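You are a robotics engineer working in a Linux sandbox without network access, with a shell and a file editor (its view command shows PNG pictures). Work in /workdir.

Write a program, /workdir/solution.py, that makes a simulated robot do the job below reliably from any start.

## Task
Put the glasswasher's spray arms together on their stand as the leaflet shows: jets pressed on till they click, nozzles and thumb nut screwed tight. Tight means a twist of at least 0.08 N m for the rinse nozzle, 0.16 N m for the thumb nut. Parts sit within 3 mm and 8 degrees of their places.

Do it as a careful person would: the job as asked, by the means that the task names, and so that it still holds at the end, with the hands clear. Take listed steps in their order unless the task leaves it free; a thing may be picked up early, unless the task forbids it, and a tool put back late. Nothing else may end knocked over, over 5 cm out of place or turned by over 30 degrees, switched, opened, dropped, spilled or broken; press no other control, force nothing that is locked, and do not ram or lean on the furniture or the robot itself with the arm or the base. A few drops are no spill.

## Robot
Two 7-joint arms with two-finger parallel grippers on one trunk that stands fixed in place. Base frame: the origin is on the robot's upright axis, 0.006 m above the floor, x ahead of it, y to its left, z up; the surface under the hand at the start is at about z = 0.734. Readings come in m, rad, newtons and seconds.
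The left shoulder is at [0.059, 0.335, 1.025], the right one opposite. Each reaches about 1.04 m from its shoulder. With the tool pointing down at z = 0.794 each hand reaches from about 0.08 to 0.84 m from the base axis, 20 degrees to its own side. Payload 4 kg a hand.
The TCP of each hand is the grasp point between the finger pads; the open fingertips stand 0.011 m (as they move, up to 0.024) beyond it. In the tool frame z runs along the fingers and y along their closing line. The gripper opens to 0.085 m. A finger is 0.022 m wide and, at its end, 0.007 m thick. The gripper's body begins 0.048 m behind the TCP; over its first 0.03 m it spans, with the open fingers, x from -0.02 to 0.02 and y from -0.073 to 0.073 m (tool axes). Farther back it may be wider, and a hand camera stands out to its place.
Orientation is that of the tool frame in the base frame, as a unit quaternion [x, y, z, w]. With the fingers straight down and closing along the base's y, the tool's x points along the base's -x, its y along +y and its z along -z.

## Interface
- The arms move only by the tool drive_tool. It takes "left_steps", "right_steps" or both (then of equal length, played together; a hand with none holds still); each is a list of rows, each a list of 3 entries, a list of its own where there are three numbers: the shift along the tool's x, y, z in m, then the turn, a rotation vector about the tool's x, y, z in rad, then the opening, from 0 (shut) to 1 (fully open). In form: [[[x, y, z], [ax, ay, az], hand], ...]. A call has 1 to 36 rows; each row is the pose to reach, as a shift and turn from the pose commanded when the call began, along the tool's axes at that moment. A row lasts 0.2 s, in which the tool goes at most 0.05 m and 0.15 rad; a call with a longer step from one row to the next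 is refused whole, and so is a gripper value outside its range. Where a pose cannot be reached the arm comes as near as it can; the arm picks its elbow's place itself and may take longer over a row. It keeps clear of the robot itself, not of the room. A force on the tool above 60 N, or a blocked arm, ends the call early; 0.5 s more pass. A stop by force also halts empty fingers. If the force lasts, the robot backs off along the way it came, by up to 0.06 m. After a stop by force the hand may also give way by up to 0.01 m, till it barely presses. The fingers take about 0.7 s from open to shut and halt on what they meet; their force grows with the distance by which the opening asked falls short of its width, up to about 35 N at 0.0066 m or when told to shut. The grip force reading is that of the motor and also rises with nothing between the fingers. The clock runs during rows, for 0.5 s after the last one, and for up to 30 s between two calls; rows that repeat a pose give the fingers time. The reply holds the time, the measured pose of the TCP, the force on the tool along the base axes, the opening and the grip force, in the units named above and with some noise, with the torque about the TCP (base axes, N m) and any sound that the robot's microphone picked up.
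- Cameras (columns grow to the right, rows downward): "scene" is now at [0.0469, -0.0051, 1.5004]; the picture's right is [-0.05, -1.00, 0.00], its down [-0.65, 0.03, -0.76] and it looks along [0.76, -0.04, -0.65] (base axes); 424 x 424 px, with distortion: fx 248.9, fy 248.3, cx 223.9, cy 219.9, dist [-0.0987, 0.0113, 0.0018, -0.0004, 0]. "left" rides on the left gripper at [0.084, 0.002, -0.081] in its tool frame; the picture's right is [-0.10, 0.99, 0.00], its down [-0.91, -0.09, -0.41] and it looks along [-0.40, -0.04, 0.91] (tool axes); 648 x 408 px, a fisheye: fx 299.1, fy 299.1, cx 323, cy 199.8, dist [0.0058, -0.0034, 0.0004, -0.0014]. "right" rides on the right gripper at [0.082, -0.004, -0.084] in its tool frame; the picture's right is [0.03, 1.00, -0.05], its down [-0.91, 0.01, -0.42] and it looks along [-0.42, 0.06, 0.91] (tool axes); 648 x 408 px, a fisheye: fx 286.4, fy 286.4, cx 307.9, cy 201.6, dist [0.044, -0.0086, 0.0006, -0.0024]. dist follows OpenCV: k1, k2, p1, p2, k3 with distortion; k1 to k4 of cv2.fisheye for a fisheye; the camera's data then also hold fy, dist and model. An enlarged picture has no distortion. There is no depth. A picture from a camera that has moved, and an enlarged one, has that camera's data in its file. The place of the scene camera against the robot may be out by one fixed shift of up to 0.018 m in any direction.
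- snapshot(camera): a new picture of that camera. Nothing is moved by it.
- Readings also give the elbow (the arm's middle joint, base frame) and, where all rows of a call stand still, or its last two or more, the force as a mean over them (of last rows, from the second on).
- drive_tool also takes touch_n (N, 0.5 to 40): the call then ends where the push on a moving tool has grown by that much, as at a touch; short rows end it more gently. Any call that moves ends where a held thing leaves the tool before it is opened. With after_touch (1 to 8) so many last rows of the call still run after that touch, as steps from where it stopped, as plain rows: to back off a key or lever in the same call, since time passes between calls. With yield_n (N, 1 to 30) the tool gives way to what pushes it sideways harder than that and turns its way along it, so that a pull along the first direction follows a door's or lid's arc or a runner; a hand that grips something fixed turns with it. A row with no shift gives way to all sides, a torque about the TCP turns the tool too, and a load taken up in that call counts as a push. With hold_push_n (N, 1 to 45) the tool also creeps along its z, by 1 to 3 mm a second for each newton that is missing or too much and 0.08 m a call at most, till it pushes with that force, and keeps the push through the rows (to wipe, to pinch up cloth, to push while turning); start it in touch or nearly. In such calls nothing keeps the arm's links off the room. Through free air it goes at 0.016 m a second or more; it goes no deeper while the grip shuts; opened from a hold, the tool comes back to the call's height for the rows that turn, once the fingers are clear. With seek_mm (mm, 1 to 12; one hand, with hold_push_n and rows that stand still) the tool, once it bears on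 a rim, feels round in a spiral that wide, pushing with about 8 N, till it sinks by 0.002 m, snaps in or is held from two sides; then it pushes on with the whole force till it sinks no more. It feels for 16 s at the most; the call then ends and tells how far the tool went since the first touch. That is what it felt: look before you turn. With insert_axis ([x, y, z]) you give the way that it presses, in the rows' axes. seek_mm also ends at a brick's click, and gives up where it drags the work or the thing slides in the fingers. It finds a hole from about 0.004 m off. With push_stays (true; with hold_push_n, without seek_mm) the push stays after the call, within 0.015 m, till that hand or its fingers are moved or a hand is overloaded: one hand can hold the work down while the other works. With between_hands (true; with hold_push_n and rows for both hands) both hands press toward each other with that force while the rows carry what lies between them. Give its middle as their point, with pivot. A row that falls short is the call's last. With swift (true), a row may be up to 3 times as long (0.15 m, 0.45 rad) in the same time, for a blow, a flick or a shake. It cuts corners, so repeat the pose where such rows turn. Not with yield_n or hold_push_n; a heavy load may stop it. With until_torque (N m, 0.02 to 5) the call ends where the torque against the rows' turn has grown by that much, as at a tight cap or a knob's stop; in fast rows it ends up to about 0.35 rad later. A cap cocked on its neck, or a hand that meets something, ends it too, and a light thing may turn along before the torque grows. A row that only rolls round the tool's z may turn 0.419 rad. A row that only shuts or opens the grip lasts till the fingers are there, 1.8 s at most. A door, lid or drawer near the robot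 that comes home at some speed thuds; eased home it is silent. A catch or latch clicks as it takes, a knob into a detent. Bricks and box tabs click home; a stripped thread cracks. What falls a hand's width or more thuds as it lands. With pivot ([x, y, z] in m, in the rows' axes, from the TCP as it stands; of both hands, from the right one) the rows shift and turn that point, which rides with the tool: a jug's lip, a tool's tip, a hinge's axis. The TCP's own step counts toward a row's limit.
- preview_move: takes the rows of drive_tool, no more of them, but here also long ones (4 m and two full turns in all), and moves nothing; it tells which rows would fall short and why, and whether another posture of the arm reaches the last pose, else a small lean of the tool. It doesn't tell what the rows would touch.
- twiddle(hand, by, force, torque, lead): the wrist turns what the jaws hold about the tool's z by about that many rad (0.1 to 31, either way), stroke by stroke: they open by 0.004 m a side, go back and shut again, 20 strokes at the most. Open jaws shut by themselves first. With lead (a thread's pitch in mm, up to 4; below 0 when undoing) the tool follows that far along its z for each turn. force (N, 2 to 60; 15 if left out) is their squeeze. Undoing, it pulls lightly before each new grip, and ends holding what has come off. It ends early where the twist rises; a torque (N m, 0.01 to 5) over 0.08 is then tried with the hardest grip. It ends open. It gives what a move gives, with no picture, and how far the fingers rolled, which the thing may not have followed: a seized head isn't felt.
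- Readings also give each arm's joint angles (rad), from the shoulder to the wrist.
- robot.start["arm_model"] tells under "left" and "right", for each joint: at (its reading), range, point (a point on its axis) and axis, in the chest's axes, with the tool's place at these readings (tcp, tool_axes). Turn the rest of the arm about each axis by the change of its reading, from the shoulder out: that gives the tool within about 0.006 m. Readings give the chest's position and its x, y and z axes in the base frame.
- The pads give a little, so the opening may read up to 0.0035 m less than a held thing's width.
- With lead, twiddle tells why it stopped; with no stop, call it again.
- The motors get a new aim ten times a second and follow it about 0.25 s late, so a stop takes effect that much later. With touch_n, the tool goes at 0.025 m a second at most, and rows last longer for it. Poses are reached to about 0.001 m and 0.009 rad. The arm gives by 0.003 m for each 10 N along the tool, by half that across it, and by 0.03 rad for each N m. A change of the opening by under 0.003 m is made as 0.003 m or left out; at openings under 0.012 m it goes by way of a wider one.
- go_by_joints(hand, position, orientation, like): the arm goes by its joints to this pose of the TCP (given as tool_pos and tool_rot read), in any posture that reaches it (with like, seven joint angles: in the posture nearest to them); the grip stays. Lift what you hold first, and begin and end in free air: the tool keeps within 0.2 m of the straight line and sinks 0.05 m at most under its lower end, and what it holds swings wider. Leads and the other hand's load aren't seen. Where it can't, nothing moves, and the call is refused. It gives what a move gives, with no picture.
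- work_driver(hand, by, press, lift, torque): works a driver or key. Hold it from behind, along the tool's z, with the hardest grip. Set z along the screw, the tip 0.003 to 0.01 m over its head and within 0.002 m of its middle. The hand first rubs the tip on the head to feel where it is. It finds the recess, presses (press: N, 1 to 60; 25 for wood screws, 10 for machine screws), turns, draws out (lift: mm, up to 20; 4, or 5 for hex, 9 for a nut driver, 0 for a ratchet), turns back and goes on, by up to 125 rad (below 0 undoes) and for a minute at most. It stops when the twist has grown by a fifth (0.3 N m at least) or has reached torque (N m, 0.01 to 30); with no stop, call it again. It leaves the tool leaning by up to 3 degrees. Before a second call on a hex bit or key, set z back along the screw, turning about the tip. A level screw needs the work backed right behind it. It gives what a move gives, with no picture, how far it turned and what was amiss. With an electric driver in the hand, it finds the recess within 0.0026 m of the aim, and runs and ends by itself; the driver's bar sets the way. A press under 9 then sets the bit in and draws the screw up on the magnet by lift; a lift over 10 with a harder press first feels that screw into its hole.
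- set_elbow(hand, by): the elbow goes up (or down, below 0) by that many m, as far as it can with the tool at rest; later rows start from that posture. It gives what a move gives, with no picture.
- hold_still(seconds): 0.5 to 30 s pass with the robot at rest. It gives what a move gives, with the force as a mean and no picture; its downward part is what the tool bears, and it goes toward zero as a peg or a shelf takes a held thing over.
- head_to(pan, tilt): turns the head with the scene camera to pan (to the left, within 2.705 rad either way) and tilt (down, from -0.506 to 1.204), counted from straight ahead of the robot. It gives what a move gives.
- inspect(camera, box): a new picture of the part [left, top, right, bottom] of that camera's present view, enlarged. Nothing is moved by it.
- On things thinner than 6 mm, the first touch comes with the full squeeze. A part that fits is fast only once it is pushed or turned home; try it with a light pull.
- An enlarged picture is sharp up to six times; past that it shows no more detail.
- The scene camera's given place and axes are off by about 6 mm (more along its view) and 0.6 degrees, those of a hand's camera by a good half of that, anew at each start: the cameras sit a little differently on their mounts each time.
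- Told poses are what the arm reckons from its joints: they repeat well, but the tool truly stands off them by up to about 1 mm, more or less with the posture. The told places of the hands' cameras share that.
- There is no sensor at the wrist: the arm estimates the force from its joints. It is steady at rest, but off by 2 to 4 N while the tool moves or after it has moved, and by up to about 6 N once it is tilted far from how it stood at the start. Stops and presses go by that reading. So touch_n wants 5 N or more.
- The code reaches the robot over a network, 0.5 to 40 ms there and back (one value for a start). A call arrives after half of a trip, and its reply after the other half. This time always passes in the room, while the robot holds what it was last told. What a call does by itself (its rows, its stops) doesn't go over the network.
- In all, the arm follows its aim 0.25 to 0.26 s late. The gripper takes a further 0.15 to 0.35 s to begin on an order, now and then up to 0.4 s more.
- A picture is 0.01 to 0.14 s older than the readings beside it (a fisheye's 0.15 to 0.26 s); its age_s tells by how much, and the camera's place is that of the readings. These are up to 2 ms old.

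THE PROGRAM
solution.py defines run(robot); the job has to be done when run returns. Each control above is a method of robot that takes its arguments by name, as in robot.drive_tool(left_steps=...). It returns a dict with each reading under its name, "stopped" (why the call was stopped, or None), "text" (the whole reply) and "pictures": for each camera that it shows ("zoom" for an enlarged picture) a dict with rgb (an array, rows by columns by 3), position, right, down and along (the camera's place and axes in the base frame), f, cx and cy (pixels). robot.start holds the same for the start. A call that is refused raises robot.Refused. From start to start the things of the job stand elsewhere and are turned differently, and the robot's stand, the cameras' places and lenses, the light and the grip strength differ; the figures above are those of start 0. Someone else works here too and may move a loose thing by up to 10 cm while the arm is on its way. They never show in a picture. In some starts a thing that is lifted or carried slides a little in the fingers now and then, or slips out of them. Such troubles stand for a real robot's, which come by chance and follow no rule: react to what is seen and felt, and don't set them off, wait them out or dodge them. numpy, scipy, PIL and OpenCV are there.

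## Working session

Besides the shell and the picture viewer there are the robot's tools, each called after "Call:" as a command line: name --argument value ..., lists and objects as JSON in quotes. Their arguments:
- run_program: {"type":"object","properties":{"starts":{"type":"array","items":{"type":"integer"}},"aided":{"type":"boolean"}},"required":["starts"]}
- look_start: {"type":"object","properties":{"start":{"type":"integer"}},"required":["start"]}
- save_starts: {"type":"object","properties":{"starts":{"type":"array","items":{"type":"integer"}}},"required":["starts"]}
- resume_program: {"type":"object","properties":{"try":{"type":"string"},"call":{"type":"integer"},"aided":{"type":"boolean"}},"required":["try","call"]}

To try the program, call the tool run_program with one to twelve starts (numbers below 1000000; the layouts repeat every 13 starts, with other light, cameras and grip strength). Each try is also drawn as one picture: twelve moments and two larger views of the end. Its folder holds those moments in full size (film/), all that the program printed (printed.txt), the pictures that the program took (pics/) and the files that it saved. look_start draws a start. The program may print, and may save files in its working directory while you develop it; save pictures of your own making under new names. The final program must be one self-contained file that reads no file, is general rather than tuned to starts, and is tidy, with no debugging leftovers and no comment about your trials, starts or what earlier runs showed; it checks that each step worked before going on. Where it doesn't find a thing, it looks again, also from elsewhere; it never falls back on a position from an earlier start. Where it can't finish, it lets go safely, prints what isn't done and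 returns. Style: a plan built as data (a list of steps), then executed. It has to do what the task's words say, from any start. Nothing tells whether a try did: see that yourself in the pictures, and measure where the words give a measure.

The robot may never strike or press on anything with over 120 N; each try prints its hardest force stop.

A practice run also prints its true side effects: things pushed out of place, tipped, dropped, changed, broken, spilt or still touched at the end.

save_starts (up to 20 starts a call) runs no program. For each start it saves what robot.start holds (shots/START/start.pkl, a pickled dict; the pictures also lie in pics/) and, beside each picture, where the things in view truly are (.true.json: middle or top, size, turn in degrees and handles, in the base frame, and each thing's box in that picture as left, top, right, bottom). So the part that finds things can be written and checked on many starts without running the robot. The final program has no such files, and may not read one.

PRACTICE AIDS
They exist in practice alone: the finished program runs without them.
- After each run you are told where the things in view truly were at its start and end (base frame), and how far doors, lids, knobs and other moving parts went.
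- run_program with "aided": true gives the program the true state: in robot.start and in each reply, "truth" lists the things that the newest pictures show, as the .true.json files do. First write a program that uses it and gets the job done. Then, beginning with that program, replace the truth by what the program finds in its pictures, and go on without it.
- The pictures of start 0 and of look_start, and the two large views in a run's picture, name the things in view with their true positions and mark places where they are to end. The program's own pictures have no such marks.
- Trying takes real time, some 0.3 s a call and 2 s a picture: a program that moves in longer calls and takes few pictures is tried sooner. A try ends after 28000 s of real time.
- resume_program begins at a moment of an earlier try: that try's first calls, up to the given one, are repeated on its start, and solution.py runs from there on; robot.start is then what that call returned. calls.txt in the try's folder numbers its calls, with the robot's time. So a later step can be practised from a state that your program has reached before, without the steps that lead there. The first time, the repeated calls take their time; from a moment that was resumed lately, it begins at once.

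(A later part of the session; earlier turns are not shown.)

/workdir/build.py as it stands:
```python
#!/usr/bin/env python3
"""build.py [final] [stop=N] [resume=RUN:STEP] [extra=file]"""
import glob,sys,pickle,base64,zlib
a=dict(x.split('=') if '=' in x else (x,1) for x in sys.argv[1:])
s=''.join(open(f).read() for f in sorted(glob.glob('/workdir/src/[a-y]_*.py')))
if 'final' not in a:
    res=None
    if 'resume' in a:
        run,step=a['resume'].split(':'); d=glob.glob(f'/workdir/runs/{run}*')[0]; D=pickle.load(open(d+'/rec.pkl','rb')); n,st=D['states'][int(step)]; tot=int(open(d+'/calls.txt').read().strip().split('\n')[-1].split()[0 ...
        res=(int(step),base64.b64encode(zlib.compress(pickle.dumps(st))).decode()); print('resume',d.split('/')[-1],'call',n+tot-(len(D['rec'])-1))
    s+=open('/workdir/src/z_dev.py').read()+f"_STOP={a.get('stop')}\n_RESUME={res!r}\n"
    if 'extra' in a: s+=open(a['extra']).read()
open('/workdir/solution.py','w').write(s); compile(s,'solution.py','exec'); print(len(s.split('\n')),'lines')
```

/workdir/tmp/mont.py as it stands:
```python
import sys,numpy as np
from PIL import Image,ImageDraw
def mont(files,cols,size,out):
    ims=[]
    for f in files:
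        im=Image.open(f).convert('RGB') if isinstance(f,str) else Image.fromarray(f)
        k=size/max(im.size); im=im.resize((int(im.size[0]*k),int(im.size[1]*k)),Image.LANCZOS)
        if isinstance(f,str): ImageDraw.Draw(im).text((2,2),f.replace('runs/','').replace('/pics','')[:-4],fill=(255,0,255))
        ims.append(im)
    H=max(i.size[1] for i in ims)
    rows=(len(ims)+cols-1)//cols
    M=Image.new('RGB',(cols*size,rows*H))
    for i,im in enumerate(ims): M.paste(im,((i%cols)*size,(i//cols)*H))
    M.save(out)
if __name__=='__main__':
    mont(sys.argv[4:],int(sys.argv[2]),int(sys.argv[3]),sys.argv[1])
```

```bash
cd /workdir && ./build.py final && awk 'length>120' solution.py; python3 -m pyflakes solution.py 2>/dev/null; diff old/solution_053.py solution.py; cp solution.py old/solution_059.py && rm -rf old/src_059 && cp -r src old/src_059
```

```text
2348 lines
1280c1280
<             slack = [0.5 * MM, 0.5 * MM, 0.5 * MM, 0.02, 0.04, 0.03]
---
>             slack = [1.5 * MM, 0.5 * MM, 0.5 * MM, 0.02, 0.04, 0.03]
1320c1320
<         self.link, self.bench, self.snags = Link(robot), Bench(), []
---
>         self.link, self.bench, self.snags, self.dead_ends = Link(robot), Bench(), [], []
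1444a1445
>             cost += sum(3 for place in self.dead_ends if norm(place - candidate.p) < 25 * MM)
1477c1478
<                 found.append((miss - 0.6 * unit(seen) * (miss @ unit(seen))) / (0.2 * MM))
---
>                 found.append((miss - 0.8 * unit(seen) * (miss @ unit(seen))) / (0.2 * MM))
1481a1483,1484
>         askance = [ways[0] @ Pose(arm.camera.R @ [aside, 0.04, -0.06]) for aside in (-0.09, 0.09)]
>         chosen += [way for way in askance if self.strain(arm, way + top) < 2.5]
2285c2288
<         """Frees the hands after a trouble; whatever may have shifted is looked at anew."""
---
>         """Frees the hands after a trouble; whatever may have shifted is looked at anew, and from elsewhere."""
2286a2290
>         self.dead_ends += hands
```

Call:
run_program --starts '[76,77,78,79,80,81,82,83,84,85,86,87]'

```text
start 76: the program ran to its end; ended at 1417 s after 697 calls; force stops 0; side effects: none; picture: runs/059_start76/film.png
truly, at the start (base frame, m): spindle stand middle [0.707, -0.096, 0.811], turned -95.0 degrees; bearing bush middle [0.519, -0.38, 0.755], turned -100.0 degrees; wash arm middle [0.699, 0.233, 0.761], turned -20.0 degrees; spacer sleeve middle [0.681, -0.335, 0.763], turned -3.0 degrees; rinse arm middle [0.625, -0.508, 0.759], turned -177.0 degrees; bearing bush middle [0.671, -0.412, 0.755], turned 157.0 degrees; wash jet middle [0.742, 0.148, 0.757], turned 22.0 degrees; wash jet middle [0.667, 0.168, 0.757], turned 156.0 degrees; wash jet middle [0.633, -0.415, 0.757], turned -41.0 degrees; wash jet middle [0.657, 0.092, 0.757], turned 106.0 degrees; rinse nozzle middle [0.609, -0.331, 0.758], turned -129.0 degrees; rinse nozzle middle [0.767, 0.048, 0.758], turned 165.0 degrees; thumb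 nut middle [0.539, -0.425, 0.758], turned 59.0 degrees; parts tray middle [0.635, -0.435, 0.751], turned -86.0 degrees; parts tray middle [0.711, 0.158, 0.751], turned -93.0 degrees
truly, at the end (base frame, m): spindle stand middle [0.707, -0.096, 0.811], turned -95.0 degrees; bearing bush middle [0.707, -0.096, 0.772], turned -2.0 degrees; wash arm middle [0.706, -0.096, 0.792], turned -94.0 degrees; spacer sleeve middle [0.707, -0.096, 0.817], turned -5.0 degrees; rinse arm middle [0.706, -0.096, 0.843], turned 176.0 degrees; bearing bush middle [0.707, -0.096, 0.859], turned -171.0 degrees; wash jet middle [0.714, 0.022, 0.806], turned 18.0 degrees; wash jet middle [0.711, -0.032, 0.806], turned 132.0 degrees; wash jet middle [0.698, -0.214, 0.806], turned -76.0 degrees; wash jet middle [0.702, -0.16, 0.806], turned 98.0 degrees; rinse nozzle middle [0.8, -0.103, 0.856], turned 9.0 degrees; rinse nozzle middle [0.613, -0.089, 0.856], turned -72.0 degrees; thumb nut middle [0.707, -0.096, 0.877], turned -82.0 degrees; parts tray middle [0.635, -0.436, 0.751], turned -86.0 degrees
put on the sleeve: the sleeve is not where it was seen
put on nozzle 2: the nozzle is no longer between the fingers
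The spray arms are assembled.

start 77: the program ran to its end; ended at 1356 s after 652 calls; force stops 0; side effects: none; picture: runs/059_start77/film.png
truly, at the start (base frame, m): spindle stand middle [0.72, -0.136, 0.804], turned -116.0 degrees; bearing bush middle [0.558, -0.362, 0.747], turned 103.0 degrees; wash arm middle [0.7, 0.218, 0.754], turned -167.0 degrees; spacer sleeve middle [0.757, -0.324, 0.755], turned -144.0 degrees; rinse arm middle [0.624, -0.499, 0.751], turned -3.0 degrees; bearing bush middle [0.713, -0.409, 0.747], turned -29.0 degrees; wash jet middle [0.646, -0.326, 0.749], turned 116.0 degrees; wash jet middle [0.663, 0.111, 0.749], turned 62.0 degrees; wash jet middle [0.628, -0.38, 0.749], turned 15.0 degrees; wash jet middle [0.784, 0.042, 0.749], turned 170.0 degrees; rinse nozzle middle [0.784, 0.143, 0.751], turned -112.0 degrees; rinse nozzle middle [0.693, 0.068, 0.751], turned -49.0 degrees; thumb nut middle [0.545, -0.303, 0.75], turned 155.0 degrees; parts tray middle [0.663, -0.407, 0.743], turned -103.0 degrees
truly, at the end (base frame, m): spindle stand middle [0.72, -0.136, 0.804], turned -116.0 degrees; bearing bush middle [0.72, -0.136, 0.764], turned 149.0 degrees; wash arm middle [0.72, -0.135, 0.785], turned -117.0 degrees; spacer sleeve middle [0.72, -0.136, 0.81], turned -95.0 degrees; rinse arm middle [0.72, -0.136, 0.836], turned -25.0 degrees; bearing bush middle [0.72, -0.136, 0.852], turned -21.0 degrees; wash jet middle [0.749, -0.077, 0.799], turned 148.0 degrees; wash jet middle [0.691, -0.194, 0.799], turned 37.0 degrees; wash jet middle [0.774, -0.028, 0.799], turned 19.0 degrees; wash jet middle [0.667, -0.243, 0.799], turned 145.0 degrees; rinse nozzle middle [0.634, -0.095,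 0.85], turned 130.0 degrees; rinse nozzle middle [0.805, -0.177, 0.85], turned 180.0 degrees; thumb nut middle [0.72, -0.136, 0.87], turned 147.0 degrees; parts tray middle [0.663, -0.407, 0.743], turned -103.0 degrees
put on the lower bush: the bush is not where it was seen
The spray arms are assembled.

start 78: the program ran to its end; ended at 1268 s after 600 calls; force stops 0; side effects: none; picture: runs/059_start78/film.png
truly, at the start (base frame, m): spindle stand middle [0.729, -0.067, 0.806], turned -69.0 degrees; bearing bush middle [0.573, -0.329, 0.745], turned -89.0 degrees; wash arm middle [0.743, 0.354, 0.752], turned -10.0 degrees; spacer sleeve middle [0.744, -0.363, 0.754], turned 157.0 degrees; rinse arm middle [0.677, -0.484, 0.749], turned -16.0 degrees; bearing bush middle [0.548, -0.384, 0.745], turned 11.0 degrees; wash jet middle [0.791, 0.259, 0.747], turned 75.0 degrees; wash jet middle [0.689, 0.273, 0.747], turned -137.0 degrees; wash jet middle [0.675, 0.203, 0.747], turned 87.0 degrees; wash jet middle [0.776, 0.178, 0.747], turned 176.0 degrees; rinse nozzle middle [0.655, -0.345, 0.749], turned 145.0 degrees; rinse nozzle middle [0.632, -0.388, 0.749], turned -6.0 degrees; thumb nut middle [0.718, -0.422, 0.748], turned -159.0 degrees; parts tray middle [0.673, -0.405, 0.741], turned -95.0 degrees; parts tray middle [0.736, 0.269, 0.741], turned -93.0 degrees
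truly, at the end (base frame, m): spindle stand middle [0.729, -0.067, 0.806], turned -69.0 degrees; bearing bush middle [0.729, -0.067, 0.763], turned -18.0 degrees; wash arm middle [0.729, -0.067, 0.785], turned -69.0 degrees; spacer sleeve middle [0.729, -0.067, 0.812], turned -173.0 degrees; rinse arm middle [0.729, -0.067, 0.84], turned 18.0 degrees; bearing bush middle [0.73, -0.067, 0.857], turned 32.0 degrees; wash jet middle [0.683, 0.052, 0.801], turned 36.0 degrees; wash jet middle [0.754, -0.132, 0.801], turned 169.0 degrees; wash jet middle [0.776, -0.186, 0.801], turned 35.0 degrees; wash jet middle [0.704, -0.003, 0.801], turned 135.0 degrees; rinse nozzle middle [0.633, -0.098, 0.854], turned 149.0 degrees; rinse nozzle middle [0.826, -0.036, 0.854], turned 12.0 degrees; thumb nut middle [0.729, -0.067, 0.876], turned 170.0 degrees
click on jet 4: the jet is not where it was seen
The spray arms are assembled.

start 79: the program ran to its end; ended at 1435 s after 699 calls; force stops 0; side effects: none; picture: runs/059_start79/film.png
truly, at the start (base frame, m): spindle stand middle [0.724, -0.079, 0.812], turned -85.0 degrees; bearing bush middle [0.556, -0.307, 0.759], turned 52.0 degrees; wash arm middle [0.679, 0.3, 0.765], turned 169.0 degrees; spacer sleeve middle [0.727, -0.329, 0.767], turned -76.0 degrees; rinse arm middle [0.694, -0.472, 0.763], turned -172.0 degrees; bearing bush middle [0.554, -0.382, 0.759], turned -163.0 degrees; wash jet middle [0.763, 0.207, 0.761], turned -121.0 degrees; wash jet middle [0.671, -0.36, 0.761], turned -62.0 degrees; wash jet middle [0.648, 0.17, 0.761], turned 170.0 degrees; wash jet middle [0.758, 0.141, 0.761], turned 121.0 degrees; rinse nozzle middle [0.658, -0.294, 0.762], turned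 -162.0 degrees; rinse nozzle middle [0.633, 0.232, 0.762], turned -63.0 degrees; thumb nut middle [0.717, -0.388, 0.762], turned -127.0 degrees; parts tray middle [0.694, 0.234, 0.756], turned -94.0 degrees; parts tray middle [0.68, -0.388, 0.756], turned -84.0 degrees
truly, at the end (base frame, m): spindle stand middle [0.723, -0.079, 0.812], turned -86.0 degrees; bearing bush middle [0.723, -0.079, 0.856], turned -3.0 degrees; wash arm middle [0.723, -0.079, 0.794], turned 95.0 degrees; spacer sleeve middle [0.723, -0.08, 0.817], turned -68.0 degrees; rinse arm middle [0.723, -0.08, 0.841], turned -177.0 degrees; bearing bush middle [0.723, -0.08, 0.775], turned -148.0 degrees; wash jet middle [0.717, -0.019, 0.807], turned -129.0 degrees; wash jet middle [0.733, -0.19, 0.807], turned -87.0 degrees; wash jet middle [0.729, -0.139, 0.807], turned 147.0 degrees; wash jet middle [0.713, 0.031, 0.807], turned 104.0 degrees; rinse nozzle middle [0.635, -0.085, 0.854], turned 14.0 degrees; rinse nozzle middle [0.811, -0.075, 0.854], turned 14.0 degrees; thumb nut middle [0.723, -0.079, 0.873], turned -158.0 degrees
The spray arms are assembled.

start 80: the program ran to its end; ended at 1377 s after 677 calls; force stops 0; side effects: none; picture: runs/059_start80/film.png
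truly, at the start (base frame, m): spindle stand middle [0.699, -0.029, 0.809], turned -96.0 degrees; bearing bush middle [0.786, -0.261, 0.751], turned 75.0 degrees; wash arm middle [0.677, 0.295, 0.758], turned -180.0 degrees; spacer sleeve middle [0.78, -0.196, 0.759], turned 161.0 degrees; rinse arm middle [0.757, -0.384, 0.755], turned -162.0 degrees; bearing bush middle [0.644, -0.327, 0.751], turned 173.0 degrees; wash jet middle [0.733, 0.21, 0.753], turned -114.0 degrees; wash jet middle [0.664, 0.201, 0.753], turned -167.0 degrees; wash jet middle [0.658, 0.124, 0.753], turned 74.0 degrees; wash jet middle [0.755, 0.113, 0.753], turned -55.0 degrees; rinse nozzle middle [0.693, -0.198, 0.755], turned 6.0 degrees; rinse nozzle middle [0.719, -0.267, 0.755], turned 52.0 degrees; thumb nut middle [0.614, -0.203, 0.754], turned 109.0 degrees; parts tray middle [0.694, 0.22, 0.747], turned -94.0 degrees
truly, at the end (base frame, m): spindle stand middle [0.699, -0.029, 0.809], turned -96.0 degrees; bearing bush middle [0.699, -0.029, 0.858], turned 96.0 degrees; wash arm middle [0.699, -0.03, 0.789], turned 83.0 degrees; spacer sleeve middle [0.699, -0.029, 0.815], turned 170.0 degrees; rinse arm middle [0.699, -0.029, 0.842], turned 174.0 degrees; bearing bush middle [0.699, -0.029, 0.768], turned -162.0 degrees; wash jet middle [0.707, 0.036, 0.804], turned -139.0 degrees; wash jet middle [0.684, -0.151, 0.804], turned 169.0 degrees; wash jet middle [0.691, -0.095, 0.804], turned 1.0 degrees; wash jet middle [0.714, 0.092, 0.804], turned -60.0 degrees; rinse nozzle middle [0.603, -0.02, 0.856], turned -78.0 degrees; rinse nozzle middle [0.796, -0.039, 0.856], turned 41.0 degrees; thumb nut middle [0.699, -0.029, 0.877], turned 98.0 degrees
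The spray arms are assembled.

start 81: the program ran to its end; ended at 1309 s after 631 calls; force stops 0; side effects: none; picture: runs/059_start81/film.png
truly, at the start (base frame, m): spindle stand middle [0.726, -0.132, 0.816], turned -104.0 degrees; bearing bush middle [0.763, -0.37, 0.758], turned -75.0 degrees; wash arm middle [0.699, 0.249, 0.764], turned -158.0 degrees; spacer sleeve middle [0.751, -0.295, 0.766], turned -79.0 degrees; rinse arm middle [0.685, -0.453, 0.762], turned -163.0 degrees; bearing bush middle [0.572, -0.381, 0.758], turned 18.0 degrees; wash jet middle [0.754, 0.162, 0.76], turned -138.0 degrees; wash jet middle [0.641, 0.174, 0.76], turned 94.0 degrees; wash jet middle [0.66, -0.29, 0.76], turned -46.0 degrees; wash jet middle [0.783, 0.104, 0.76], turned -23.0 degrees; rinse nozzle middle [0.683, 0.087, 0.761], turned -134.0 degrees; rinse nozzle middle [0.654, -0.38, 0.761], turned 88.0 degrees; thumb nut middle [0.56, -0.328, 0.761], turned 61.0 degrees; parts tray middle [0.687, -0.391, 0.753], turned -88.0 degrees; parts tray middle [0.704, 0.187, 0.753], turned -87.0 degrees
truly, at the end (base frame, m): spindle stand middle [0.726, -0.132, 0.816], turned -104.0 degrees; bearing bush middle [0.726, -0.132, 0.865], turned -53.0 degrees; wash arm middle [0.726, -0.132, 0.796], turned -105.0 degrees; spacer sleeve middle [0.726, -0.133, 0.822], turned -31.0 degrees; rinse arm middle [0.726, -0.132, 0.849], turned 167.0 degrees; bearing bush middle [0.726, -0.133, 0.775], turned 81.0 degrees; wash jet middle [0.709, -0.196, 0.811], turned -138.0 degrees; wash jet middle [0.743, -0.068, 0.811], turned 81.0 degrees; wash jet middle [0.758, -0.014, 0.811], turned -51.0 degrees; wash jet middle [0.694, -0.25, 0.811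], turned -56.0 degrees; rinse nozzle middle [0.632, -0.11, 0.863], turned 23.0 degrees; rinse nozzle middle [0.82, -0.155, 0.863], turned -118.0 degrees; thumb nut middle [0.726, -0.132, 0.884], turned 9.0 degrees
The spray arms are assembled.

start 82: the program ran to its end; ended at 1287 s after 607 calls; force stops 0; side effects: none; picture: runs/059_start82/film.png
truly, at the start (base frame, m): spindle stand middle [0.687, -0.054, 0.795], turned -105.0 degrees; bearing bush middle [0.606, -0.309, 0.741], turned -108.0 degrees; wash arm middle [0.651, 0.363, 0.747], turned 168.0 degrees; spacer sleeve middle [0.782, -0.233, 0.748], turned -94.0 degrees; rinse arm middle [0.696, -0.418, 0.745], turned -172.0 degrees; bearing bush middle [0.79, -0.322, 0.741], turned 117.0 degrees; wash jet middle [0.729, 0.288, 0.743], turned 176.0 degrees; wash jet middle [0.644, 0.277, 0.743], turned -27.0 degrees; wash jet middle [0.704, -0.23, 0.743], turned 47.0 degrees; wash jet middle [0.651, 0.243, 0.743], turned 158.0 degrees; rinse nozzle middle [0.702, -0.318, 0.744], turned -124.0 degrees; rinse nozzle middle [0.755, 0.237, 0.744], turned -82.0 degrees; thumb nut middle [0.596, -0.231, 0.744], turned -4.0 degrees; parts tray middle [0.719, -0.333, 0.737], turned -92.0 degrees; parts tray middle [0.672, 0.312, 0.737], turned -81.0 degrees
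truly, at the end (base frame, m): spindle stand middle [0.687, -0.054, 0.795], turned -105.0 degrees; bearing bush middle [0.687, -0.054, 0.757], turned -94.0 degrees; wash arm middle [0.686, -0.054, 0.776], turned 75.0 degrees; spacer sleeve middle [0.687, -0.054, 0.801], turned -121.0 degrees; rinse arm middle [0.687, -0.054, 0.825], turned 166.0 degrees; bearing bush middle [0.686, -0.054, 0.841], turned 131.0 degrees; wash jet middle [0.702, 0.006, 0.79], turned 129.0 degrees; wash jet middle [0.657, -0.165, 0.79], turned -13.0 degrees; wash jet middle [0.716, 0.056, 0.79], turned 152.0 degrees; wash jet middle [0.67, -0.114, 0.79], turned 170.0 degrees; rinse nozzle middle [0.775, -0.076, 0.838], turned 7.0 degrees; rinse nozzle middle [0.599, -0.032, 0.838], turned 23.0 degrees; thumb nut middle [0.687, -0.054, 0.858], turned 152.0 degrees; parts tray middle [0.672, 0.312, 0.737], turned -81.0 degrees
The spray arms are assembled.

start 83: the program ran to its end; ended at 1352 s after 651 calls; force stops 0; side effects: none; picture: runs/059_start83/film.png
truly, at the start (base frame, m): spindle stand middle [0.715, 0.009, 0.815], turned -116.0 degrees; bearing bush middle [0.744, -0.304, 0.76], turned -177.0 degrees; wash arm middle [0.693, 0.401, 0.766], turned -179.0 degrees; spacer sleeve middle [0.743, -0.249, 0.768], turned -36.0 degrees; rinse arm middle [0.67, -0.402, 0.764], turned 179.0 degrees; bearing bush middle [0.593, -0.321, 0.76], turned 163.0 degrees; wash jet middle [0.766, 0.305, 0.762], turned -108.0 degrees; wash jet middle [0.668, 0.269, 0.762], turned 126.0 degrees; wash jet middle [0.648, 0.227, 0.762], turned 131.0 degrees; wash jet middle [0.661, -0.328, 0.762], turned 23.0 degrees; rinse nozzle middle [0.681, -0.227,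 0.764], turned -7.0 degrees; rinse nozzle middle [0.758, 0.199, 0.764], turned -11.0 degrees; thumb nut middle [0.57, -0.215, 0.763], turned -39.0 degrees
truly, at the end (base frame, m): spindle stand middle [0.715, 0.009, 0.815], turned -116.0 degrees; bearing bush middle [0.715, 0.009, 0.862], turned -169.0 degrees; wash arm middle [0.715, 0.01, 0.796], turned -117.0 degrees; spacer sleeve middle [0.715, 0.009, 0.821], turned -3.0 degrees; rinse arm middle [0.716, 0.009, 0.846], turned 155.0 degrees; bearing bush middle [0.715, 0.009, 0.776], turned -148.0 degrees; wash jet middle [0.663, -0.094, 0.81], turned -164.0 degrees; wash jet middle [0.744, 0.066, 0.81], turned 70.0 degrees; wash jet middle [0.768, 0.113, 0.81], turned 140.0 degrees; wash jet middle [0.687, -0.047, 0.81], turned 28.0 degrees; rinse nozzle middle [0.799, -0.03, 0.859], turned -6.0 degrees; rinse nozzle middle [0.632, 0.048, 0.859], turned 65.0 degrees; thumb nut middle [0.715, 0.009, 0.879], turned 34.0 degrees
The spray arms are assembled.

start 84: the program ran to its end; ended at 1259 s after 594 calls; force stops 0; side effects: none; picture: runs/059_start84/film.png
truly, at the start (base frame, m): spindle stand middle [0.721, -0.096, 0.812], turned -104.0 degrees; bearing bush middle [0.608, -0.265, 0.755], turned 136.0 degrees; wash arm middle [0.745, 0.321, 0.761], turned 177.0 degrees; spacer sleeve middle [0.779, -0.279, 0.763], turned 143.0 degrees; rinse arm middle [0.702, -0.455, 0.759], turned -17.0 degrees; bearing bush middle [0.574, -0.344, 0.755], turned 22.0 degrees; wash jet middle [0.776, 0.183, 0.757], turned 38.0 degrees; wash jet middle [0.68, 0.204, 0.757], turned 150.0 degrees; wash jet middle [0.648, 0.143, 0.757], turned -47.0 degrees; wash jet middle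 [0.79, 0.132, 0.757], turned -93.0 degrees; rinse nozzle middle [0.652, -0.301, 0.758], turned 34.0 degrees; rinse nozzle middle [0.667, -0.366, 0.758], turned -19.0 degrees; thumb nut middle [0.734, -0.371, 0.758], turned 137.0 degrees; parts tray middle [0.731, 0.22, 0.751], turned -101.0 degrees; parts tray middle [0.695, -0.382, 0.751], turned -97.0 degrees
truly, at the end (base frame, m): spindle stand middle [0.721, -0.096, 0.812], turned -103.0 degrees; bearing bush middle [0.722, -0.097, 0.859], turned 93.0 degrees; wash arm middle [0.721, -0.097, 0.792], turned 79.0 degrees; spacer sleeve middle [0.721, -0.097, 0.818], turned 140.0 degrees; rinse arm middle [0.721, -0.097, 0.844], turned -15.0 degrees; bearing bush middle [0.721, -0.096, 0.772], turned 70.0 degrees; wash jet middle [0.733, -0.033, 0.807], turned 25.0 degrees; wash jet middle [0.709, -0.16, 0.807], turned 148.0 degrees; wash jet middle [0.698, -0.214, 0.807], turned -76.0 degrees; wash jet middle [0.743, 0.02, 0.807], turned -76.0 degrees; rinse nozzle middle [0.812, -0.122, 0.857], turned 0.0 degrees; rinse nozzle middle [0.63, -0.071, 0.857], turned -84.0 degrees; thumb nut middle [0.721, -0.096, 0.878], turned 2.0 degrees
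The spray arms are assembled.

start 85: the program ran to its end; ended at 1144 s after 690 calls; force stops 0; side effects: none; picture: runs/059_start85/film.png
truly, at the start (base frame, m): spindle stand middle [0.725, -0.052, 0.813], turned -127.0 degrees; bearing bush middle [0.593, -0.318, 0.752], turned 69.0 degrees; wash arm middle [0.654, 0.292, 0.759], turned 14.0 degrees; spacer sleeve middle [0.749, -0.329, 0.761], turned 24.0 degrees; rinse arm middle [0.706, -0.442, 0.756], turned -170.0 degrees; bearing bush middle [0.613, -0.408, 0.752], turned 134.0 degrees; wash jet middle [0.751, 0.182, 0.754], turned -77.0 degrees; wash jet middle [0.637, 0.196, 0.754], turned 175.0 degrees; wash jet middle [0.67, 0.144, 0.754], turned -168.0 degrees; wash jet middle [0.752, 0.136, 0.754], turned 82.0 degrees; rinse nozzle middle [0.657, -0.314, 0.756], turned -36.0 degrees; rinse nozzle middle [0.673, -0.393, 0.756], turned -6.0 degrees; thumb nut middle [0.755, -0.387, 0.755], turned -107.0 degrees; parts tray middle [0.684, 0.206, 0.748], turned -71.0 degrees; parts tray middle [0.711, -0.389, 0.748], turned -87.0 degrees
truly, at the end (base frame, m): spindle stand middle [0.725, -0.052, 0.813], turned -127.0 degrees; bearing bush middle [0.726, -0.053, 0.77], turned 76.0 degrees; wash arm middle [0.664, 0.301, 0.77], turned 11.0 degrees; spacer sleeve middle [0.749, -0.329, 0.761], turned 24.0 degrees; rinse arm middle [0.706, -0.442, 0.756], turned -170.0 degrees; bearing bush middle [0.613, -0.408, 0.752], turned 134.0 degrees; wash jet middle [0.755, 0.179, 0.754], turned -77.0 degrees; wash jet middle [0.635, 0.273, 0.754], turned 94.0 degrees; wash jet middle [0.674, 0.14, 0.754], turned -167.0 degrees; wash jet middle [0.756, 0.133, 0.754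], turned 83.0 degrees; rinse nozzle middle [0.657, -0.314, 0.756], turned -36.0 degrees; rinse nozzle middle [0.673, -0.393, 0.756], turned -6.0 degrees; thumb nut middle [0.755, -0.387, 0.755], turned -107.0 degrees
put on the wash arm: the wash arm is not where it was seen
put on the wash arm: no wash arm is to be found
put on the wash arm: the wash arm is not where it was seen
put on the wash arm: no wash arm is to be found
put on the wash arm: no wash arm is to be found
put on the wash arm: no wash arm is to be found
put on the wash arm: no wash arm is to be found
Not done: put on the wash arm; click on jet 1; click on jet 2; click on jet 3; click on jet 4; put on the sleeve; put on the rinse arm; put on nozzle 1; put on nozzle 2; screw nozzle 1 tight; screw nozzle 2 tight; put on the upper bush; put on the thumb nut; screw the thumb nut tight; set the arms as the leaflet shows

start 86: the program ran to its end; ended at 518 s after 324 calls; force stops 0; side effects: none; picture: runs/059_start86/film.png
truly, at the start (base frame, m): spindle stand middle [0.632, -0.458, 0.816], turned -121.0 degrees; bearing bush middle [0.326, -0.554, 0.76], turned 180.0 degrees; wash arm middle [0.834, -0.162, 0.766], turned 146.0 degrees; spacer sleeve middle [0.446, -0.627, 0.768], turned 122.0 degrees; rinse arm middle [0.318, -0.724, 0.764], turned 162.0 degrees; bearing bush middle [0.405, -0.698, 0.76], turned 115.0 degrees; wash jet middle [0.805, -0.271, 0.762], turned -43.0 degrees; wash jet middle [0.348, -0.643, 0.762], turned 55.0 degrees; wash jet middle [0.377, -0.572, 0.762], turned -118.0 degrees; wash jet middle [0.78, -0.297, 0.762], turned -126.0 degrees; rinse nozzle middle [0.68, -0.254, 0.763], turned 3.0 degrees; rinse nozzle middle [0.748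, -0.17, 0.763], turned 153.0 degrees; thumb nut middle [0.281, -0.606, 0.763], turned -39.0 degrees; parts tray middle [0.375, -0.667, 0.756], turned -125.0 degrees
truly, at the end (base frame, m): spindle stand middle [0.632, -0.458, 0.816], turned -121.0 degrees; bearing bush middle [0.326, -0.554, 0.76], turned 180.0 degrees; wash arm middle [0.798, -0.208, 0.774], turned 168.0 degrees; spacer sleeve middle [0.446, -0.627, 0.768], turned 122.0 degrees; rinse arm middle [0.318, -0.724, 0.764], turned 162.0 degrees; bearing bush middle [0.631, -0.458, 0.777], turned 129.0 degrees; wash jet middle [0.805, -0.271, 0.762], turned -43.0 degrees; wash jet middle [0.348, -0.643, 0.762], turned 55.0 degrees; wash jet middle [0.377, -0.572, 0.762], turned -118.0 degrees; wash jet middle [0.78, -0.297, 0.762], turned -126.0 degrees; rinse nozzle middle [0.68, -0.254, 0.763], turned 3.0 degrees; rinse nozzle middle [0.748, -0.17, 0.763], turned 153.0 degrees; thumb nut middle [0.281, -0.606, 0.763], turned -39.0 degrees; parts tray middle [0.375, -0.667, 0.756], turned -125.0 degrees
put on the wash arm: the right arm was stopped: stopped in row 8 (right hand): the held thing left the tool; the commanded pose is now the measured one
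put on the wash arm: the wash arm is no longer between the fingers
put on the wash arm: the wash arm is not where it was seen
put on the wash arm: the fingers shut to 52 mm on something 49 mm wide
put on the wash arm: the wash arm is not where it was seen
put on the wash arm: the wash arm is not where it was seen
put on the wash arm: the wash arm is not where it was seen
Not done: put on the wash arm; click on jet 1; click on jet 2; click on jet 3; click on jet 4; put on the sleeve; put on the rinse arm; put on nozzle 1; put on nozzle 2; screw nozzle 1 tight; screw nozzle 2 tight; put on the upper bush; put on the thumb nut; screw the thumb nut tight; set the arms as the leaflet shows

start 87: the program ran to its end; ended at 1396 s after 674 calls; force stops 0; side effects: none; picture: runs/059_start87/film.png
truly, at the start (base frame, m): spindle stand middle [0.568, -0.441, 0.808], turned -153.0 degrees; bearing bush middle [0.308, -0.529, 0.75], turned -92.0 degrees; wash arm middle [0.836, -0.176, 0.757], turned 126.0 degrees; spacer sleeve middle [0.421, -0.673, 0.758], turned 140.0 degrees; rinse arm middle [0.277, -0.725, 0.754], turned 141.0 degrees; bearing bush middle [0.248, -0.599, 0.75], turned 55.0 degrees; wash jet middle [0.761, -0.234, 0.752], turned -30.0 degrees; wash jet middle [0.759, -0.307, 0.752], turned 161.0 degrees; rinse nozzle middle [0.347, -0.596, 0.754], turned -46.0 degrees; rinse nozzle middle [0.338, -0.653, 0.754], turned 2.0 degrees; thumb nut middle [0.373, -0.692, 0.753], turned 158.0 degrees; parts tray middle [0.334, -0.679, 0.746], turned -131.0 degrees; glasswasher arm set leaflet middle [0.653, -0.775, 0.872], turned -134.0 degrees
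truly, at the end (base frame, m): spindle stand middle [0.568, -0.441, 0.808], turned -153.0 degrees; bearing bush middle [0.568, -0.441, 0.856], turned -61.0 degrees; wash arm middle [0.568, -0.441, 0.788], turned -152.0 degrees; spacer sleeve middle [0.568, -0.441, 0.814], turned 154.0 degrees; rinse arm middle [0.568, -0.441, 0.84], turned 117.0 degrees; bearing bush middle [0.568, -0.441, 0.767], turned -113.0 degrees; wash jet middle [0.461, -0.497, 0.803], turned -18.0 degrees; wash jet middle [0.51, -0.471, 0.804], turned -101.0 degrees; wash jet middle [0.675, -0.384, 0.803], turned -75.0 degrees; wash jet middle [0.626, -0.41, 0.803], turned 159.0 degrees; rinse nozzle middle [0.525, -0.355, 0.854], turned 19.0 degrees; rinse nozzle middle [0.611, -0.527, 0.854], turned 87.0 degrees; thumb nut middle [0.568, -0.441, 0.875], turned 124.0 degrees; parts tray middle [0.334, -0.679, 0.746], turned -131.0 degrees
click on jet 3: the fingers shut to 0 mm on something 18 mm wide
The spray arms are assembled.
```

```bash
cd /workdir; ls runs/059_start85/pics | grep png | awk -F_ '$1>130 && $1<420' | tr '\n' ' '; echo; ls runs/059_start86/pics | grep png | awk -F_ '$1>90' | tr '\n' ' '
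```

```text
134_zoom.png 136_zoom.png 150_zoom.png 157_zoom.png 256_left.png 257_zoom.png 258_zoom.png 259_zoom.png 260_zoom.png 261_zoom.png 262_zoom.png 263_zoom.png 269_right.png 270_zoom.png 273_zoom.png 274_zoom.png 276_zoom.png 277_zoom.png 278_zoom.png 279_zoom.png 280_zoom.png 281_zoom.png 282_zoom.png 283_zoom.png 284_zoom.png 285_zoom.png 286_zoom.png 288_zoom.png 292_zoom.png 293_zoom.png 294_zoom.png 295_zoom.png 296_zoom.png 297_zoom.png 298_zoom.png 303_zoom.png 304_zoom.png 305_zoom.png 306_zoom.png 307_zoom.png 308_zoom.png 309_zoom.png 310_zoom.png 311_zoom.png 313_zoom.png 314_zoom.png 315_zoom.png 316_zoom.png 317_zoom.png 318_zoom.png 319_zoom.png 320_zoom.png 321_zoom.png 322_zoom.png 323_zoom.png 325_zoom.png 326_zoom.png 330_zoom.png 331_zoom.png 332_zoom.png 333_zoom.png 334_zoom.png 335_zoom.png 336_zoom.png 337_zoom.png 338_zoom.png 339_zoom.png 340_zoom.png 345_zoom.png 346_zoom.png 347_zoom.png 348_zoom.png 349_zoom.png 350_zoom.png 355_zoom.png 362_zoom.png 367_left.png 368_zoom.png 369_zoom.png 370_zoom.png 371_zoom.png 375_right.png 376_zoom.png 377_zoom.png 380_zoom.png 381_zoom.png 383_zoom.png 385_zoom.png 386_zoom.png 387_zoom.png 388_zoom.png 389_zoom.png 390_zoom.png 391_zoom.png 392_zoom.png 393_zoom.png 394_zoom.png 395_zoom.png 396_zoom.png 400_zoom.png 401_zoom.png 402_zoom.png 403_zoom.png 405_zoom.png 409_zoom.png 410_zoom.png 411_zoom.png 412_zoom.png 413_zoom.png 415_zoom.png 416_zoom.png 417_zoom.png 418_zoom.png 419_zoom.png 
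092_zoom.png 106_zoom.png 112_zoom.png 126_zoom.png 130_right.png 131_zoom.png 132_zoom.png 133_zoom.png 137_right.png 138_zoom.png 139_zoom.png 140_zoom.png 144_zoom.png 150_zoom.png 154_right.png 155_zoom.png 156_zoom.png 157_zoom.png 161_right.png 162_zoom.png 163_zoom.png 164_zoom.png 165_zoom.png 166_zoom.png 169_zoom.png 180_zoom.png 183_right.png 184_zoom.png 185_zoom.png 186_zoom.png 187_zoom.png 191_right.png 192_zoom.png 193_zoom.png 194_zoom.png 195_zoom.png 196_zoom.png 199_zoom.png 201_zoom.png 202_zoom.png 204_zoom.png 205_zoom.png 206_zoom.png 209_zoom.png 210_zoom.png 211_zoom.png 212_zoom.png 213_zoom.png 217_zoom.png 218_zoom.png 219_zoom.png 220_zoom.png 221_zoom.png 224_zoom.png 231_zoom.png 234_right.png 235_zoom.png 236_zoom.png 237_zoom.png 238_zoom.png 242_right.png 243_zoom.png 244_zoom.png 245_zoom.png 246_zoom.png 247_zoom.png 250_zoom.png 252_zoom.png 253_zoom.png 254_zoom.png 255_zoom.png 256_zoom.png 260_zoom.png 261_zoom.png 262_zoom.png 263_zoom.png 264_zoom.png 267_zoom.png 268_zoom.png 269_zoom.png 271_zoom.png 272_zoom.png 275_zoom.png 276_zoom.png 277_zoom.png 278_zoom.png 279_zoom.png 282_zoom.png 283_zoom.png 285_zoom.png 286_zoom.png 287_zoom.png 290_zoom.png 291_zoom.png 294_zoom.png 301_zoom.png 304_right.png 305_zoom.png 306_zoom.png 307_zoom.png 308_zoom.png 311_right.png 312_zoom.png 313_zoom.png 315_zoom.png 316_zoom.png 317_zoom.png 320_zoom.png 322_zoom.png 323_zoom.png 324_zoom.png 325_zoom.png 326_zoom.png 329_zoom.png 330_zoom.png 331_zoom.png 332_zoom.png 333_zoom.png 337_zoom.png 338_zoom.png 339_zoom.png 340_zoom.png 341_zoom.png 344_zoom.png 345_zoom.png 346_zoom.png 347_zoom.png 348_zoom.png 351_zoom.png 352_zoom.png 353_zoom.png 355_zoom.png 356_zoom.png 359_zoom.png 360_zoom.png 363_zoom.png 
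```

Call:
save_starts --starts '[85,86]'

```text
shots/85: start.pkl, pics/000_scene.true.json, pics/000_right.true.json, pics/000_left.true.json
shots/86: start.pkl, pics/000_scene.true.json, pics/000_right.true.json, pics/000_left.true.json
```

```bash
cd /workdir && P=runs/059_start85/pics; Q=runs/059_start86/pics; python3 tmp/mont.py tmp/m.png 5 360 $P/150_zoom.png $P/157_zoom.png $P/257_zoom.png $P/355_zoom.png $P/368_zoom.png $Q/112_zoom.png $Q/138_zoom.png $Q/144_zoom.png $Q/162_zoom.png $Q/169_zoom.png $Q/192_zoom.png $Q/224_zoom.png $Q/243_zoom.png $Q/294_zoom.png $Q/363_zoom.png
```

```text
(no output)
```

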